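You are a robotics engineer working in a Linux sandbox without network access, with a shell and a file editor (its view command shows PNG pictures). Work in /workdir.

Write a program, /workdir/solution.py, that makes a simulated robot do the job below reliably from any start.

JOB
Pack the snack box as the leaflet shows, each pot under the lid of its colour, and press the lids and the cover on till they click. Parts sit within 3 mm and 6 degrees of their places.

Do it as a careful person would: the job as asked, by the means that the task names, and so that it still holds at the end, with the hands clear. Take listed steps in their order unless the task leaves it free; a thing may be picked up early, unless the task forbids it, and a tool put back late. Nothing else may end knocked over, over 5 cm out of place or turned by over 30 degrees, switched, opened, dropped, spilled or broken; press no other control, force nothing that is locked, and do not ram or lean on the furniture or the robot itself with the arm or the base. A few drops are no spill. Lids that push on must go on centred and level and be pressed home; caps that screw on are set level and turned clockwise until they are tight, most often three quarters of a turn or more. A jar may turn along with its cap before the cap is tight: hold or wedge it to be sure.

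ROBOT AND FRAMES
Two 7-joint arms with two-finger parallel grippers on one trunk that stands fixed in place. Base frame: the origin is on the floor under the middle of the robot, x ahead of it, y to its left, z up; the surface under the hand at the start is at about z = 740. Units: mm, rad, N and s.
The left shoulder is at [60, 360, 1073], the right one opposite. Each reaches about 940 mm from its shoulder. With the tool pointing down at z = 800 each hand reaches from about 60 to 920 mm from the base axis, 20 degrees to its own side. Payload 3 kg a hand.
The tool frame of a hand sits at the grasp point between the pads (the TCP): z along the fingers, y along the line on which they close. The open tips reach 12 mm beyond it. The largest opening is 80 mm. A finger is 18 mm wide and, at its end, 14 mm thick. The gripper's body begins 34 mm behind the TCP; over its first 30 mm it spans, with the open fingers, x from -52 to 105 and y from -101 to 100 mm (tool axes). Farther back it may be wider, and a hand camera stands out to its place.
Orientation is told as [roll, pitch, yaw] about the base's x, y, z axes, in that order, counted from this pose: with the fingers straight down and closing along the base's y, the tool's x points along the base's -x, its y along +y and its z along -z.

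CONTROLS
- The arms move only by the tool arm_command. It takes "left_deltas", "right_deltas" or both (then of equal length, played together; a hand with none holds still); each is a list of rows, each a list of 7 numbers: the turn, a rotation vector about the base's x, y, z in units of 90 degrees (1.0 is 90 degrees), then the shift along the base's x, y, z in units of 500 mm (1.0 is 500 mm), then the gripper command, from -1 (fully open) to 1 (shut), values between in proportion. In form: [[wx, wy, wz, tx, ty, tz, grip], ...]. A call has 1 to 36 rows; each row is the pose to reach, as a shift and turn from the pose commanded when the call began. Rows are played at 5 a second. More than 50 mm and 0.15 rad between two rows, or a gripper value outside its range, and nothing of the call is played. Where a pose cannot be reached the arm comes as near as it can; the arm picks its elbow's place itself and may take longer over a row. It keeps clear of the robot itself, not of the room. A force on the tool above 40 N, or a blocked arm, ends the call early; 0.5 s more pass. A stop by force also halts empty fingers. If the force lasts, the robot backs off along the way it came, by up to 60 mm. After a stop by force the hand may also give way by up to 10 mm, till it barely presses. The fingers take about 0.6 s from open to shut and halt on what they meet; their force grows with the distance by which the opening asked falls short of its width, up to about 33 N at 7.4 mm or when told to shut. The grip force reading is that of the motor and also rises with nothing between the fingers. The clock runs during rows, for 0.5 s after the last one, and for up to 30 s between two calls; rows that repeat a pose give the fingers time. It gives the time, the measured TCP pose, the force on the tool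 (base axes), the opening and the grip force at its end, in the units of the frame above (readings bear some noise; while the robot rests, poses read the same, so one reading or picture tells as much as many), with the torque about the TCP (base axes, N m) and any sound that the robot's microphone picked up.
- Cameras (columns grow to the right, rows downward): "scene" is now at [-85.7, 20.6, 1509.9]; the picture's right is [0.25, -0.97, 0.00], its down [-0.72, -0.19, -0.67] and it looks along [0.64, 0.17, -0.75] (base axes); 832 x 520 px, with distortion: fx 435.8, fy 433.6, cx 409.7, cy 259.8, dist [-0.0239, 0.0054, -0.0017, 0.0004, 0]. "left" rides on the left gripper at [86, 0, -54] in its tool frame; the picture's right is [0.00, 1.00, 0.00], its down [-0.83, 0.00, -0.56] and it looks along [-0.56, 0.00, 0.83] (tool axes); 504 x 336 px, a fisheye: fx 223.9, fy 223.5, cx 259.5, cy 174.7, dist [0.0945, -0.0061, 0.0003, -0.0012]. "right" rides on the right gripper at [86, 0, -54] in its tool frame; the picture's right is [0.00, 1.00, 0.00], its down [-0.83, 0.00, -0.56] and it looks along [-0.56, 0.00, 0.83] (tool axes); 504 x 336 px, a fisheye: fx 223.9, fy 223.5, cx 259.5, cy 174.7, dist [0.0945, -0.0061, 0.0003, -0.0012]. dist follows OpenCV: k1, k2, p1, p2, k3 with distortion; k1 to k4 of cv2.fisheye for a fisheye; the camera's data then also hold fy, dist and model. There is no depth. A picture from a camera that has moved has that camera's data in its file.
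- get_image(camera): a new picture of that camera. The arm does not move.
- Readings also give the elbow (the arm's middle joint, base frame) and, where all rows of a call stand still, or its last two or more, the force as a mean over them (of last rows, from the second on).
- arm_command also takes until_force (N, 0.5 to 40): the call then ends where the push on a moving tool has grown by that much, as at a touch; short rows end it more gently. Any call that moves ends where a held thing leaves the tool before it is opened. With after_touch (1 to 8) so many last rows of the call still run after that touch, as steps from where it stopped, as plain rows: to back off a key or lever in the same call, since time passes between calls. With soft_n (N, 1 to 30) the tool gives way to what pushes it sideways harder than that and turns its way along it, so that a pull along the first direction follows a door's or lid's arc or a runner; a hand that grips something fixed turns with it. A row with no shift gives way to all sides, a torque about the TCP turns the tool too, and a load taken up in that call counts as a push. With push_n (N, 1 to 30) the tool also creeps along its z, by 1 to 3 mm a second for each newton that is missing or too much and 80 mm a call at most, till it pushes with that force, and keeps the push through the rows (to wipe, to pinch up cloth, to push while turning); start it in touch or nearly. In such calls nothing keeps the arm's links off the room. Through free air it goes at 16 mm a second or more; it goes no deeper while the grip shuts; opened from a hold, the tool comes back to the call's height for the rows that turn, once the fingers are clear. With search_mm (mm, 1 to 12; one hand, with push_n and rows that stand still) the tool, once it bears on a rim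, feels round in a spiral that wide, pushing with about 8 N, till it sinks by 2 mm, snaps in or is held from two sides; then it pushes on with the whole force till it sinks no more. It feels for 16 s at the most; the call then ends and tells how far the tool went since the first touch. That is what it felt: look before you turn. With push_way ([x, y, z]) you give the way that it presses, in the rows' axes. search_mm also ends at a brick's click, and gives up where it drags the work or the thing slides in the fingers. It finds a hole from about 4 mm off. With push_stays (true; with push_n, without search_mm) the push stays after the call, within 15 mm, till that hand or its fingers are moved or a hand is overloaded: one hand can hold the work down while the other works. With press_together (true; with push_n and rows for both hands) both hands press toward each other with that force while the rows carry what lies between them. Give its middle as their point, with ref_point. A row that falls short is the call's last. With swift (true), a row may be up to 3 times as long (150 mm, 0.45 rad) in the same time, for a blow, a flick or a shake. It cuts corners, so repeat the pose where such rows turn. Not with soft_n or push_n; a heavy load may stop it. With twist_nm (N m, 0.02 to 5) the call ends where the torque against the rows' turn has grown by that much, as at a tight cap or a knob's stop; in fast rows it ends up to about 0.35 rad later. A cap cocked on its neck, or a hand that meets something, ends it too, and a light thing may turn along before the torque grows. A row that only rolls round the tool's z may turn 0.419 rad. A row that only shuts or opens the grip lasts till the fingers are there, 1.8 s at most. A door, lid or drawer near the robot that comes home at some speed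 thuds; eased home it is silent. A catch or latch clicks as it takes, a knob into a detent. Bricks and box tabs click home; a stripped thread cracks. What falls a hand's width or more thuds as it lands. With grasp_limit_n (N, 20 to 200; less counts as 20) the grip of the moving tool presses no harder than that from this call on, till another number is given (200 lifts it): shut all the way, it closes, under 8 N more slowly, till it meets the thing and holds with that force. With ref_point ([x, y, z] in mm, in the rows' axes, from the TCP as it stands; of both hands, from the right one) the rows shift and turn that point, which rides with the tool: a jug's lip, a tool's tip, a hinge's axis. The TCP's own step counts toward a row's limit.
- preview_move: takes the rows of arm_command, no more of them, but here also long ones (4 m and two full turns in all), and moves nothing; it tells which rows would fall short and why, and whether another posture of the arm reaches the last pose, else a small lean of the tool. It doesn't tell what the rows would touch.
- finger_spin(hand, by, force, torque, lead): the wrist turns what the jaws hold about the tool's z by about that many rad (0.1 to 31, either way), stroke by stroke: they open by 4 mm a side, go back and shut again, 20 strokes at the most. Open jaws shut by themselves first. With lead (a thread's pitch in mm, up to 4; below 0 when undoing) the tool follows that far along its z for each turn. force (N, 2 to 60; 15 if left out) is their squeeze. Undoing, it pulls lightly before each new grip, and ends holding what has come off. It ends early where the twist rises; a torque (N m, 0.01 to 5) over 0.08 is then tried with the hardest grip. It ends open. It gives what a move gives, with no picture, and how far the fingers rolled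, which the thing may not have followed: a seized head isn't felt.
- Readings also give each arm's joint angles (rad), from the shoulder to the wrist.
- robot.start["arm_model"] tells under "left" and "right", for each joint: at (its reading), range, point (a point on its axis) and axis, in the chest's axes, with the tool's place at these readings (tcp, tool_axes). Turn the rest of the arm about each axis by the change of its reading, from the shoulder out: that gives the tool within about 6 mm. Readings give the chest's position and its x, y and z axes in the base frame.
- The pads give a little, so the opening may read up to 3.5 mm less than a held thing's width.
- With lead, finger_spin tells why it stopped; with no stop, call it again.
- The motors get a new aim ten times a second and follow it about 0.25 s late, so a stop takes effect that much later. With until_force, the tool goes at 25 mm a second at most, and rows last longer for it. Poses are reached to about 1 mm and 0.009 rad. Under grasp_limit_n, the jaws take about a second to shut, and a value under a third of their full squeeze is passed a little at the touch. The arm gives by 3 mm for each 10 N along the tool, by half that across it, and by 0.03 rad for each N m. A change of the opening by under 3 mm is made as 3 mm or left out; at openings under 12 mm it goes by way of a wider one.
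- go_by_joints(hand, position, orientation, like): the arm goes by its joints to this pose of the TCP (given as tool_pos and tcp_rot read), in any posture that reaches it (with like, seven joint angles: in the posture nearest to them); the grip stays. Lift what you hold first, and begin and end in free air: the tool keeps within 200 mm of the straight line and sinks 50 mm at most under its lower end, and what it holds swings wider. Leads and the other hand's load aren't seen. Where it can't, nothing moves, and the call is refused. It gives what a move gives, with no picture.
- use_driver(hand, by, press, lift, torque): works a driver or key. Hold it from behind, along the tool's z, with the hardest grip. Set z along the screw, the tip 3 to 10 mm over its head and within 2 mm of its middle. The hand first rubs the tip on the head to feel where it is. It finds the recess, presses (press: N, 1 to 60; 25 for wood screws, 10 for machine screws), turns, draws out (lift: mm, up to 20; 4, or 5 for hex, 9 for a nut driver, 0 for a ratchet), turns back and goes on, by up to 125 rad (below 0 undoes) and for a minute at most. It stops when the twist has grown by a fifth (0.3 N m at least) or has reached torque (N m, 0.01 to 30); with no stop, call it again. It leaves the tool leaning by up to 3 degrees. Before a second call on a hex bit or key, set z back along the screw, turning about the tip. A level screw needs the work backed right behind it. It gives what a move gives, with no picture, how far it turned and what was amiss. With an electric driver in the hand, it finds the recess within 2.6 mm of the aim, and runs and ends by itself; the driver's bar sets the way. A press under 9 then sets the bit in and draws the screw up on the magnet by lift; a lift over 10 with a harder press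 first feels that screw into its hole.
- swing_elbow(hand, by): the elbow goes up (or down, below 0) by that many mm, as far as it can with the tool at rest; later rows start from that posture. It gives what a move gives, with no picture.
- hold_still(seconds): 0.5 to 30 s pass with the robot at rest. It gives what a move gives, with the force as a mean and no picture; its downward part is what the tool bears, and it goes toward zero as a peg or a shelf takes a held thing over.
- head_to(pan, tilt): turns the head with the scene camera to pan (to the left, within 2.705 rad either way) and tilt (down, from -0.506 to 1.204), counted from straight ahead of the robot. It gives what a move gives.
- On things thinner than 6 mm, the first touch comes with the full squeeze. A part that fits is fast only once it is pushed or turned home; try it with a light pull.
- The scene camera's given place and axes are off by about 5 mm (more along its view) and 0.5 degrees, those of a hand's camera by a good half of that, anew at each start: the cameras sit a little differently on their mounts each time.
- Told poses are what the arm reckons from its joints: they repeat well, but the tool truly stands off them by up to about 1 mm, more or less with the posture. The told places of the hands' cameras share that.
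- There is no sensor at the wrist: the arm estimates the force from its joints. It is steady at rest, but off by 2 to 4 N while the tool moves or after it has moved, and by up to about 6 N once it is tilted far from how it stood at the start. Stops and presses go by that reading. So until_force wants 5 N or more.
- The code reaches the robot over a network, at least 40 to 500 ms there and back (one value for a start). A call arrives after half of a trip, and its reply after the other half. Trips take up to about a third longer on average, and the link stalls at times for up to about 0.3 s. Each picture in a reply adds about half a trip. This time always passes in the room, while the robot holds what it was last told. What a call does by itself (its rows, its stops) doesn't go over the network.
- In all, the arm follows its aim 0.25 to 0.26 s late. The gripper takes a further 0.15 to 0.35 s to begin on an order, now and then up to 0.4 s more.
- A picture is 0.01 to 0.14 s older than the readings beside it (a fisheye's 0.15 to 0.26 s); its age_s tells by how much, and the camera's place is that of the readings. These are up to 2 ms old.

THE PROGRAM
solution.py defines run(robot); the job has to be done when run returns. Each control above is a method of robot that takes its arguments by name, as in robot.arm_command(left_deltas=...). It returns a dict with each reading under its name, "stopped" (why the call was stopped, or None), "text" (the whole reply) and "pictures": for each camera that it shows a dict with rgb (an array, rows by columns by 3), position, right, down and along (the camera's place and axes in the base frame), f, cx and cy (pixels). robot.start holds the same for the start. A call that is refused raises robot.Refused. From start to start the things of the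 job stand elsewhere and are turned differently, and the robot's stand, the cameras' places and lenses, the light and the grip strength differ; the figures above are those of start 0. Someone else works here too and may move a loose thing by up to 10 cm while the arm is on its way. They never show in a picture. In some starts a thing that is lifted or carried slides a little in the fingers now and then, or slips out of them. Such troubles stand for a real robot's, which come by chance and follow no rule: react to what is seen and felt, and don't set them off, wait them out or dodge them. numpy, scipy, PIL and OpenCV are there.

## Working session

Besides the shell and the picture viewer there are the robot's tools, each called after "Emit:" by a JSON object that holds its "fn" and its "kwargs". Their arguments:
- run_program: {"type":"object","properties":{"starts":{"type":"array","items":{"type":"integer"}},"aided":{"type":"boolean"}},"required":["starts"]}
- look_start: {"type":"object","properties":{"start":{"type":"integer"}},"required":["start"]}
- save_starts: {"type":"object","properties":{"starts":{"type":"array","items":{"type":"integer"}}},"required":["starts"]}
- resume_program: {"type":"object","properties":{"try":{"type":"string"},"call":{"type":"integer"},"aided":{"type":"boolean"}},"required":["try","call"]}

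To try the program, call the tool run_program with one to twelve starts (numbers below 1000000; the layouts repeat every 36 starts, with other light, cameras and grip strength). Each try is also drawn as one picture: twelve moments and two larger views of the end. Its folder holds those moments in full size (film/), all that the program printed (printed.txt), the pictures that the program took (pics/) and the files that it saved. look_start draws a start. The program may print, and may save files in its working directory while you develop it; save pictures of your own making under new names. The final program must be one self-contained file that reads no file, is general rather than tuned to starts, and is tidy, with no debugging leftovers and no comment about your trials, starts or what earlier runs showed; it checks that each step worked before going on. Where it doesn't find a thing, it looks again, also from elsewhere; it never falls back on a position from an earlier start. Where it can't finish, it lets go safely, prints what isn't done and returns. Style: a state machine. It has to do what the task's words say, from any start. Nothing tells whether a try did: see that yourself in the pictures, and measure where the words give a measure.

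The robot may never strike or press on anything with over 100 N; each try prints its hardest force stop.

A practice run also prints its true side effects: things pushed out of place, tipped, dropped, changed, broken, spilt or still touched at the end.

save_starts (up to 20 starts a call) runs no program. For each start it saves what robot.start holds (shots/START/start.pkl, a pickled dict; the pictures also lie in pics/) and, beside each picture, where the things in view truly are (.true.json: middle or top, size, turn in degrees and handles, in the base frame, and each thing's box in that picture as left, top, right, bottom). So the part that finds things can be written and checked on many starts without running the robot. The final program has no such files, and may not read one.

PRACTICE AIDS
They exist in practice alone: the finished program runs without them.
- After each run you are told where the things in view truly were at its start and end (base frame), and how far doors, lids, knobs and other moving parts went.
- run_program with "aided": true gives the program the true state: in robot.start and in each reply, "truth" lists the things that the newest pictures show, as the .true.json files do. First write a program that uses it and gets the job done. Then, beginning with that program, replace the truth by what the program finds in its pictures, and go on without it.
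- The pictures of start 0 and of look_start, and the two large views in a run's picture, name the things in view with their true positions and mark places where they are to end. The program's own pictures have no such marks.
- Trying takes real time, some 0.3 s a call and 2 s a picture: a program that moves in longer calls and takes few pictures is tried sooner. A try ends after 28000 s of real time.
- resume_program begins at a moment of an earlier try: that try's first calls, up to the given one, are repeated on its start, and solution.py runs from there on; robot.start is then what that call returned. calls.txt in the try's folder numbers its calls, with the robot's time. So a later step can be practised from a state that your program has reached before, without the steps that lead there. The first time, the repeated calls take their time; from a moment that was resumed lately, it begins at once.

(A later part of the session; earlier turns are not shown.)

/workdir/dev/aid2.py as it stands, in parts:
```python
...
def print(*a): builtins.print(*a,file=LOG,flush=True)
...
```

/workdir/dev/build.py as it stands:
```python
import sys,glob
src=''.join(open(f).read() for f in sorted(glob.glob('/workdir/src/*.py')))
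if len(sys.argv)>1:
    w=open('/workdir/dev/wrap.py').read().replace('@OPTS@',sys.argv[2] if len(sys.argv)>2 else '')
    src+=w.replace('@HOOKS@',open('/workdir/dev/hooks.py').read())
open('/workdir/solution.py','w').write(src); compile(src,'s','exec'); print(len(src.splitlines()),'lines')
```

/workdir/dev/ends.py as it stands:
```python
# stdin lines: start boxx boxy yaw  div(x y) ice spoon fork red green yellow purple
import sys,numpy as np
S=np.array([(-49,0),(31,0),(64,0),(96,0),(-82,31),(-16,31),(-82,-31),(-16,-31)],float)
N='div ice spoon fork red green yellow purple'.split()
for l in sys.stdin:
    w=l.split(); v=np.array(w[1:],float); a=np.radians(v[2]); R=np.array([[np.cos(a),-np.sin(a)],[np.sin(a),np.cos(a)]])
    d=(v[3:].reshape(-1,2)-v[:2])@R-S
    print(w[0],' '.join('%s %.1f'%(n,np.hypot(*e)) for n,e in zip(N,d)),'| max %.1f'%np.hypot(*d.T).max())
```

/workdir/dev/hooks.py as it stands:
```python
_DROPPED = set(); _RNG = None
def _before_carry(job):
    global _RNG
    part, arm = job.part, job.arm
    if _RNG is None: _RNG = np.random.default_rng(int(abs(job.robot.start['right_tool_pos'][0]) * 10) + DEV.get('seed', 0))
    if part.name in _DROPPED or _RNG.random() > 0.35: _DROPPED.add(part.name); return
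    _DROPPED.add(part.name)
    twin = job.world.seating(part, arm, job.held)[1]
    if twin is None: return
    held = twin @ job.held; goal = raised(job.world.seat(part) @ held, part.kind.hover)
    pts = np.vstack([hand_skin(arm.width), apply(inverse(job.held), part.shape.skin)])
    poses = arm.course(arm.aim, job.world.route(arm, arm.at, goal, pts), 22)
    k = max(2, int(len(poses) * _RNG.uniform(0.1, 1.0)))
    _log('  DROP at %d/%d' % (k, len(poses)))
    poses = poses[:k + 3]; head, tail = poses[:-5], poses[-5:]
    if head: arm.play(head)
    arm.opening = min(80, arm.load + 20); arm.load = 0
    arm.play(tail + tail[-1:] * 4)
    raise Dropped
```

```bash
cd /workdir; python3 dev/sum.py 046 | cut -c1-330; python3 dev/ends.py <<'E'
12 513 126 108 529 79 504 156 494 187 482 217 509 38 489 100 567 56 546 121
15 478 80 6 429 75 509 83 542 86 574 91 392 103 458 110 400 41 464 48
19 536 43 125 564 3 518 69 500 95 481 123 557 -41 520 13 607 -6 573 47
22 449 168 81 441 120 453 199 459 231 464 263 405 94 417 158 466 84 476 148
26 592 67 -94 595 116 591 35 587 3 586 -29 627 147 625 81 566 149 561 87
31 505 223 -172 553 229 474 217 442 214 409 209 590 202 524 194 583 264 517 255
E
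```

```text
046_start12 
  spo: PAl 0 DROP rec fin loc+0/0 unw loc+0/0 see PAl -0 ins 2 0.47 
  for: PAl -0 DROP rec fin loc+0/0 loc+0/0 see PAl 0 ins 0 0.17 
  pp: PAr 0 ins 1 1.15 
  rl: PAr -0 ins 2 pre 2 snap@17.4 BAD 1.02 PAllean1 1 nud 0 0.17 
  gl: PAr 0 DROP rec fin loc+4/5 loc+3/5 FEl unw fee 2 PAllean3 -0 ins 2 pre snap@-0.6 2 0.46 
  yl: see INSPECT green lid False misfit 0.76 true [-2.6 -0.8 0.0] yaw 0 tilt 0 
  gl: PAllean1 0 nud 1 0.19 
  yl: STrlean30 -0 sta 0 fin loc+ PAr unw 1 DROP rec fin loc+0/14 loc+13/14 see STrlean13 0 sta 1 fin loc+0/0 loc+0/0 FEr fee 1 PAr 0 ins 3 pre 3 snap@20.5 unw BAD 0.62 PAllean1 1 nud 0 0.46 
  cov: see unw PAl 33 -0 ins 2 pre 2 snap@20.6 0.26 
  Non: fin real 1168 cpu 57
046_start15 
  wd: sur PAl 0 DROP rec fin PAl -0 ins 0 0 0.17 
  yd: see PAl 0 ins 29 14 -1 -1 0.18 
  gp: PAr 12 12 fin loc+ PAr 0 ins 0 0.24 
  pp: PAr -0 DROP rec fin loc+85/86 unw loc+85/86 see PAr -0 han unw sta -0 fin loc+ PAr 0 ins 0 0.30 
  rl: PAl -0 DROP rec fin loc+7/6 loc+7/6 FEl fee -1 PAllean7 -0 ins 2 pre 2 snap@23.7 0.28 
  yl: PAr -0 ins 2 pre 2 snap@16.6 BAD 0.62 PAl -0 nud 0 0.17 
  Non: fin real 1039 cpu 43
046_start19 
  yd: PAllean15 -0 ins 14 14 14 14 14 23 20 -0 -1 0.22 
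  ip: PAl 0 DROP rec fin loc+90/90 loc+90/90 see PAl 0 han unw sta unw -1 fin loc+ PAr 0 ins 0 0.36 
  spo: PAl -0 ins 19 0.12 
  for: PAl -0 ins 4 BAD 2.01 PAl 0 ins 0 BAD 0.85 SLl sli -1 0.19 
  pp: PAr -0 DROP rec fin loc+85/86 loc+85/86 see DRr dra 0 fin loc+85/86 loc+85/86 PAr -0 han unw sta -2 fin loc+ PAr 0 ins 0 1.22 
  rl: PAr -0 ins 2 pre 3 snap@18.1 BAD 0.56 PArlean1 -0 nud 0 0.27 
  gl: PAr PAr 0 DROP rec fin loc+0/0 loc+0/0 see FEr fee 1 PAr -0 ins 2 pre 3 snap@20.6 unw BAD 1.68 PAl 0 nud 0 0.09 
  yl: PAr -0 ins 2 pre 2 snap@15.0 BAD 0.75 PAr 0 nud -0 0.39 
  pl: PAr 0 ins 2 pre 3 snap@18.9 unw BAD 1.25 PAllean1 -0 nud 1 0.50 
  Non: fin real 1485 cpu 53
046_start22 
  yd: PAl -0 DROP rec fin loc+0/0 loc+0/0 see unw PAl -0 ins 27 12 -3 -3 0.24 
  ip: PAl -0 DROP rec fin loc+78/102 loc+101/102 PAllean18 -0 han sta unw -0 fin loc+ see PAl -0 ins 0 0.41 
  for: PAl 1 DROP rec fin loc+0/0 unw loc+0/0 see PAl -0 ins -0 0.34 
  rp: PAl 0 DROP rec fin loc+85/86 unw loc+85/86 see PAl 0 han unw sta -1 fin loc+ PAr 0 ins 0 0.89 
  gp: PAr -0 fin loc+ PAl -0 ins 1 0.51 
  gl: PAl 0 ins 2 pre snap@3.7 2 0.42 
  yl: PAr -0 DROP rec fin loc+0/0 loc+0/0 see FEl fee 0 PAl -0 ins 1 pre 2 snap@19.4 0.49 
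  cov: see unw PAl -0 DROP rec fin loc+14/13 loc+13/13 PAllean13 0 sta -1 fin loc+ see unw INSPECT fork False misfit 2.30 true [7.4 0.9 0.0] yaw 0 tilt 0 INSPECT green lid False misfit 0.74 true [-2.0 -0.4 1.0] yaw 0 tilt 0 
  gl: PAl -0 nud 0 BAD 1.14 PAllean1 -0 nud 0 BAD 0.67 PAllean1 -0 nud 0 0.65 
  Non: fin real 1642 cpu 67
046_start26 
  yd: PAllean15 0 DROP rec fin loc+92/93 loc+93/93 see PAllean16 0 han unw ins 28 9 4 fin loc+8/8 loc+8/8 PAllean8 0 ins 30 0 0 0.10 
  spo: STllean15 0 sta -2 fin loc+ PAl 0 ins 0 unw 0.18 
  gp: PAr -0 DROP rec fin loc+180/180 loc+180/180 see PAr -0 han sta -0 fin loc+ PAl 0 ins 0 0.64 
  yp: PAr 0 DROP rec fin loc+85/86 loc+87/86 see PAllean2 unw 26 26 fin loc+85/86 loc+85/86 PAl 28 28 fin loc+85/86 loc+85/86 DRr dra -2 fin loc+85/86 unw loc+85/86 PAl 0 han unw sta -0 fin loc+ PAl -0 ins 1 0.73 
  pp: PAr fin loc+ PAr 0 ins 1 0.52 
  rl: PAr 0 ins 2 pre 2 snap@17.2 unw BAD 0.67 PAl -0 nud 0 0.18 
  gl: PAr 0 DROP rec fin loc+0/180 loc+0/180 see FEr fee -5 PAr 0 han sta -0 fin loc+ PAr 0 ins 2 pre 3 snap@16.1 0.45 
  yl: PAr 0 ins loc+ ins 1 pre 2 snap@16.7 BAD 0.58 PAllean1 -0 nud 0 0.42 
  pl: PAr PAr -0 DROP rec fin loc+0/0 loc+0/0 see FEr fee 0 PAr 0 ins 2 pre 2 snap@18.3 0.54 
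  Non: fin real 1719 cpu 100
046_start31 
  wd: sur loc- unw PAl -0 ins -0 -0 0.26 
  spo: PAl 0 ins 1 STOP#136(the force on the tool pa) BAD 0.59 
  for: PAl -0 DROP rec fin loc+2/178 unw loc+2/178 PAllean2 -0 ins 2 0.38 
  gp: PAl -0 DROP rec fin loc+0/0 loc+0/0 see PAl 0 ins 1 0.42 
  yp: PAl -0 DROP rec fin loc+85/86 loc+85/86 see PAl 0 han sta unw -1 fin loc+ PAl 1 SLIP rec fin loc+85/86 loc+85/86 see unw PAl -0 han unw SLIP rec fin loc+85/86 loc+85/86 see PAl 0 han unw sta -2 fin loc+ PAl -0 ins -0 0.63 
  rl: PAr 0 ins 1 pre 2 snap@11.3 BAD 0.59 PAllean1 -0 nud 0 0.24 
  yl: STr 0 sta -0 fin loc+ PAl -0 ins 2 pre 2 snap@25.6 unw BAD 0.57 PAllean1 1 nud 1 BAD 0.72 PAllean1 0 nud 0 0.62 
  Non: fin real 1346 cpu 56
12 div 0.9 ice 0.8 spoon 0.8 fork 1.4 red 0.5 green 1.3 yellow 1.8 purple 1.6 | max 1.8
15 div 0.3 ice 0.3 spoon 0.8 fork 1.1 red 1.4 green 1.2 yellow 0.5 purple 1.4 | max 1.4
19 div 0.2 ice 0.6 spoon 0.8 fork 1.4 red 1.1 green 0.9 yellow 1.5 purple 2.5 | max 2.5
22 div 0.5 ice 0.9 spoon 0.2 fork 0.2 red 2.2 green 1.5 yellow 2.0 purple 1.3 | max 2.2
26 div 0.4 ice 1.6 spoon 0.6 fork 0.7 red 1.7 green 1.0 yellow 2.1 purple 2.2 | max 2.2
31 div 1.0 ice 1.7 spoon 0.4 fork 1.1 red 1.8 green 1.3 yellow 1.6 purple 1.0 | max 1.8
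```

```bash
cd /workdir; for s in 22 12; do f=runs/046_start$s/log.txt; n=$(grep -n "^INSERT green lid" $f | tail -1 | cut -d: -f1); sed -n "$n,$((n+26))p" $f | sed 's/ J \[[^]]*\]//' | cut -c1-190; echo; done; grep -h "RESULT green lid\|INSPECT green lid\|INSPECT fork\|RESULT fork" runs/046_start22/log.txt
```

```text
INSERT green lid left #456 t1178
   fit green lid v[136] s0.82 n149 moved [0.2 0.6 0.1] err [0.7 0.7 0.2] tilt 0/0 
   fit green lid v[136] s0.82 n150 moved [0.3 0.7 0.3] err [0.8 0.8 0.4] tilt 0/0 
   fit green lid v[136] s0.85 n150 moved [-0.1 0.3 -0.1] err [0.5 0.6 0.0] tilt 1/0 
   fit box v[136] s0.73 n135 moved [-0.2 -1.4 0.0] err [-0.4 -1.4 -0.5] yaw -0.8 tilt 0/0 
   fit green pot v[136] s0.84 n63 moved [0.4 1.6 -0.0] err [0.7 0.1 -0.5] tilt 0/0 
    #458 l 6 d [-0.0 -0.4 -32.9] -> [415.8 156.9 811.8] F [1.3 -1.7 0.3] w 54.6  
    #459 l 17 d [-0.1 -0.1 -24.0] -> [415.5 157.1 796.9] F [-0.4 -1.0 1.0] w 54.6 STOP row 13 the force on the tool changed b 
  LOW 2.1
    #460 l 4 d [-0.5 -0.3 1.5] -> [415.4 156.7 798.0] F [-0.3 -1.0 -1.1] w 54.6  
    #461 l 7 d [0.0 0.0 0.0] -> [415.4 156.7 798.0] F [0.0 -0.9 -0.7] w 60.6  
    #462 l 7 d [0.0 0.0 40.0] -> [414.9 156.4 838.0] F [-1.3 -2.4 -1.2] w 60.6  
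PRESS green lid left #462 t1191
    #463 l 7 d [0.0 0.0 0.0] -> [415.0 156.4 837.9] F [-1.3 -2.3 -1.3] w 0.0  
    #464 l 5 d [0.2 0.4 -25.4] -> [415.3 156.4 813.1] F [-0.1 -0.2 0.7] w 0.0  
    #465 l 10 d [-0.0 0.2 -15.1] -> [415.9 156.2 804.7] F [-0.7 1.6 3.7] w 0.0 STOP row 7  the force on the tool changed b {'heard': 'snap'}
  LOW 2.0
    #466 l 10 d [0.0 0.0 40.0] -> [414.8 157.2 844.7] F [0.5 -1.4 -1.7] w 0.0  
CHECK green lid left #466 t1202
    #467 l 5 d [-0.8 0.8 6.0] -> [414.5 157.6 850.1] F [-0.6 -1.6 -2.6] w 0.0  
    #469 l 15 d [-0.2 0.3 0.1] -> [414.6 158.1 850.2] F [0.6 -1.1 -0.6] w 0.0  
   fit box v[137, 138] s0.81 n280 moved [0.3 0.5 -0.2] err [-0.2 -0.9 -0.7] yaw -0.5 tilt 0/0 
   fit green lid v[137, 138] s0.93 n222 moved [0.2 -1.3 1.8] err [-0.3 0.2 0.1] tilt 1/0 
   fit green lid v[137, 138] s0.92 n223 moved [0.1 -1.1 2.0] err [-0.4 0.4 0.3] tilt 1/0 
  RESULT green lid True misfit 0.42 seen [-1.2 -0.4 0.0] true [-2.0 -0.4 1.0] yaw 0 tilt 0
NEXT green lid left #470 t1209
PLAN yellow lid left #470 t1209

INSERT green lid left #357 t749
   fit green lid v[110] s0.63 n147 moved [0.0 0.3 -0.0] err [-0.1 -0.1 -0.9] tilt 0/3 
   fit green lid v[110] s0.61 n149 moved [0.1 0.6 0.5] err [0.0 0.2 -0.4] tilt 0/3 
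   fit green lid v[110] s0.85 n152 moved [0.0 0.4 1.2] err [0.1 0.3 0.3] tilt 3/3 
   fit box v[110] s0.86 n125 moved [-0.1 -1.9 -0.2] err [-0.2 -2.2 -0.2] yaw 0.1 tilt 0/0 
   fit green pot v[110] s0.75 n61 moved [-0.2 1.0 -0.0] err [-0.3 -0.3 -0.2] tilt 0/0 
    #359 l 6 d [-0.5 -1.8 -34.5] -> [487.4 100.9 809.9] F [-0.6 0.7 1.1] w 54.1  
    #360 l 17 d [-0.0 -0.2 -23.9] -> [487.7 100.1 795.4] F [-1.5 1.2 1.7] w 54.1 STOP row 13 the force on the tool changed b 
  LOW 1.9
    #361 l 6 d [0.7 -3.0 1.5] -> [488.2 97.3 795.7] F [-0.4 1.9 -1.0] w 54.1  
    #362 l 7 d [0.0 0.0 0.0] -> [488.2 97.4 795.8] F [-1.5 1.8 -1.0] w 61.1  
    #363 l 7 d [0.0 0.0 40.0] -> [488.1 97.1 836.2] F [0.1 3.1 -0.8] w 61.1  
PRESS green lid left #363 t760
    #364 l 7 d [0.0 0.0 0.0] -> [488.1 97.0 836.1] F [0.1 3.0 -0.7] w 0.0  
    #365 l 5 d [0.1 1.7 -23.3] -> [488.3 99.1 812.5] F [0.4 -1.2 0.7] w 0.0  
    #366 l 10 d [0.0 -0.1 -14.9] -> [488.7 98.4 804.5] F [0.2 -0.9 -0.6] w 0.0 STOP row 8  the force on the tool changed b {'heard': 'snap'}
  LOW 1.5
    #367 l 10 d [0.0 0.0 40.0] -> [487.8 99.2 844.9] F [-0.1 0.0 -0.9] w 0.0  
CHECK green lid left #367 t770
    #368 l 5 d [-0.7 0.6 6.4] -> [487.8 99.5 851.3] F [-1.3 -0.4 -0.4] w 0.0  
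    #370 l 15 d [0.0 0.2 -0.1] -> [487.4 99.6 851.1] F [-0.6 0.7 -0.2] w 0.0  
   fit box v[111, 112] s0.84 n281 moved [-0.1 0.6 -0.2] err [-0.3 -1.7 -0.4] yaw 0.2 tilt 0/0 
   fit green lid v[111, 112] s0.92 n204 moved [1.0 -1.0 0.8] err [-0.7 -0.6 0.3] tilt 1/0 
   fit green lid v[111, 112] s0.92 n203 moved [1.0 -0.9 0.8] err [-0.8 -0.6 0.3] tilt 1/0 
  RESULT green lid True misfit 0.46 seen [-1.2 -0.7 0.0] true [-2.6 -0.8 0.0] yaw 0 tilt 0
NEXT green lid left #371 t775
PLAN yellow lid left #371 t775

INSPECT fork left #245 t635
  RESULT fork True misfit 0.34 seen [1.0 0.1 0.0] true [0.4 -0.2 0.0] yaw 0 tilt 0
  INSPECT fork True misfit 0.25 true [0.4 -0.2 0.0] yaw 0 tilt 0
  RESULT green lid True misfit 0.42 seen [-1.2 -0.4 0.0] true [-2.0 -0.4 1.0] yaw 0 tilt 0
  INSPECT fork True misfit 0.42 true [0.4 -0.2 0.0] yaw 0 tilt 0
  INSPECT green lid True misfit 0.67 true [-2.0 -0.4 1.0] yaw 0 tilt 0
  INSPECT fork True misfit 0.51 true [0.4 -0.2 0.0] yaw 0 tilt 0
  INSPECT green lid True misfit 0.68 true [-2.0 -0.4 1.0] yaw 0 tilt 0
  INSPECT fork False misfit 2.30 true [7.4 0.9 0.0] yaw 0 tilt 0
  INSPECT green lid False misfit 0.74 true [-2.0 -0.4 1.0] yaw 0 tilt 0
  RESULT fork True misfit 0.20 seen [0.6 -0.2 0.0] true [0.4 -0.2 0.0] yaw 0 tilt 0
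  RESULT green lid False misfit 1.14 seen [1.6 -3.0 -0.0] true [1.4 -2.9 1.0] yaw 0 tilt 0
  RESULT green lid False misfit 0.67 seen [0.6 -2.0 -0.0] true [0.3 -2.1 1.0] yaw 0 tilt 0
  RESULT green lid True misfit 0.65 seen [0.9 -1.7 -0.0] true [1.3 -1.9 1.0] yaw 0 tilt 0
  INSPECT fork True misfit 0.37 true [0.4 -0.2 0.0] yaw 0 tilt 0
  INSPECT green lid True misfit 0.84 true [1.3 -1.9 1.0] yaw 0 tilt 0
```

```bash
cd /workdir; cat > solution.py <<'E'
def run(robot):
    def show():
        L = robot.get_image(camera="left")
        print([(t['name'], t['centre'], t['foot_top_z'], t['tilt']) for t in L['truth'] if 'green' in t['name'] and 'spoon' not in t['name']])
    show()
    robot.arm_command(left_deltas=[[0,0,0,0,0,-k*5/500,1] for k in range(1,9)]+[[0,0,0,0,0,-40/500,1]]*2)
    for i in range(4):
        L = robot.arm_command(left_deltas=[[0,0,0,0,0,-2.5/500,1]]*3)
        print(L['left_tool_pos'], L['left_contact_force'], L.get('heard'), L['stopped'])
        if L['left_contact_force'][2] > 22: break
    robot.arm_command(left_deltas=[[0,0,0,0,0,k*8/500,1] for k in range(1,8)])
    show()
E
```

```text
(no output)
```

Emit:
{"fn": "resume_program", "kwargs": {"try": "046_start22", "call": 466, "aided": true}}

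```text
start 22: the program ran to its end; ended at 1216 s after 8 calls; force stops 0; side effects: none; picture: runs/047_start22/film.png
truly, at the start (base frame, mm): teal snack box middle [448.0, 168.0, 757.0], turned 81.0 degrees; white divider middle [631.0, 270.0, 759.0], turned -76.0 degrees; yellow divider middle [674.0, 280.0, 759.0], turned -76.0 degrees; ice pack middle [702.0, 416.0, 763.0], turned 175.0 degrees; green toddler spoon middle [811.0, 419.0, 746.0], turned 1.0 degrees; orange toddler fork middle [769.0, 555.0, 746.0], turned -141.0 degrees; red snack pot middle [519.0, -25.0, 762.0], turned -4.0 degrees; green snack pot middle [522.0, -158.0, 762.0], turned 29.0 degrees; yellow snack pot middle [611.0, -31.0, 762.0], turned 92.0 degrees; purple snack pot middle [839.0, -186.0, 762.0], turned 110.0 degrees; red pot lid middle [754.0, 97.0, 745.0], turned 160.0 degrees; green pot lid middle [628.0, 77.0, 745.0], turned -139.0 degrees; yellow pot lid middle [743.0, -76.0, 745.0], turned -5.0 degrees; purple pot lid middle [579.0, -262.0, 745.0], turned -116.0 degrees; snack box cover middle [483.0, 483.0, 776.0], turned 94.0 degrees; small drainer middle [652.0, 275.0, 746.0], turned -76.0 degrees
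truly, at the end (base frame, mm): teal snack box middle [449.0, 168.0, 757.0], turned 81.0 degrees; white divider middle [441.0, 120.0, 759.0], turned -99.0 degrees; yellow divider middle [441.0, 120.0, 759.0], turned -9.0 degrees; ice pack middle [455.0, 199.0, 767.0], turned 81.0 degrees; green toddler spoon middle [460.0, 231.0, 774.0], turned 81.0 degrees; orange toddler fork middle [464.0, 264.0, 774.0], turned 81.0 degrees; red snack pot middle [406.0, 94.0, 766.0], turned 102.0 degrees; green snack pot middle [418.0, 156.0, 766.0], turned 36.0 degrees; yellow snack pot middle [466.0, 85.0, 766.0], turned 135.0 degrees; purple snack pot middle [476.0, 148.0, 766.0], turned -154.0 degrees; red pot lid middle [406.0, 94.0, 786.0], turned 166.0 degrees; green pot lid middle [418.0, 155.0, 788.0], turned 159.0 degrees; yellow pot lid middle [743.0, -76.0, 745.0], turned -5.0 degrees; purple pot lid middle [579.0, -262.0, 745.0], turned -116.0 degrees; snack box cover middle [483.0, 483.0, 776.0], turned 94.0 degrees; small drainer middle [652.0, 275.0, 746.0], turned -76.0 degrees
[('green snack pot', [416.0, 156.0, 766.0], [744.0, 788.0], 0), ('green pot lid', [416.0, 156.0, 788.0], [782.0, 793.0], 0)]
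[415.4, 156.7, 804.6] [-1.5, 0.6, 8.8] None None
[415.9, 156.2, 804.4] [-2.6, 1.2, 14.5] None None
[416.2, 156.0, 804.3] [-2.0, 0.8, 19.6] None None
[416.8, 155.7, 804.0] [-3.3, 1.8, 27.5] None None
[('green snack pot', [418.0, 156.0, 766.0], [744.0, 788.0], 0), ('green pot lid', [418.0, 155.0, 788.0], [782.0, 793.0], 0)]
```

```bash
cd /workdir; : > dev/hooks.py; python3 dev/build.py; cp solution.py dev/solution_048.py; awk 'length>120{print FILENAME": "FNR}' solution.py; grep -c "dev wrapper\|truth\|pickle" solution.py; diff dev/solution_043.py solution.py; head -20 solution.py
```

```text
2041 lines
0
1380c1380
<         spots = grid((280, 1080), (-600, 760), 9 if kind else 15)
---
>         spots = grid((235 if thing.tumbled else 280, 1080), (-600, 760), 9 if kind else 15)
1600c1600
<             for back, up in itertools.product((0, 40, 80, 130, 200, 300), (0, 50)):
---
>             for back, up in itertools.product((0, 40, -40, 80, -80, 130, -130, 200, 300), (0, 50)):
1730c1730
<                 self.finder.locate(part, close, near)
---
>                 self.finder.locate(part, close or views, near)
"""Packs the snack box as its leaflet shows.

Every part is a set of convex solids. Its pose comes from fitting the outline of those solids
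to the pictures. A state machine takes the parts in the leaflet's order: find, grasp, carry,
set in, press, check. Units are mm, rad and N; poses are 4 x 4 matrices in the base frame.
"""
import copy
import itertools
from contextlib import suppress
from dataclasses import dataclass, field, replace
from enum import Enum

import cv2
import numpy as np
from scipy.spatial import ConvexHull
from scipy.spatial.transform import Rotation

PI = np.pi
X, Y, Z = np.eye(3)
TABLE = 740.0
```

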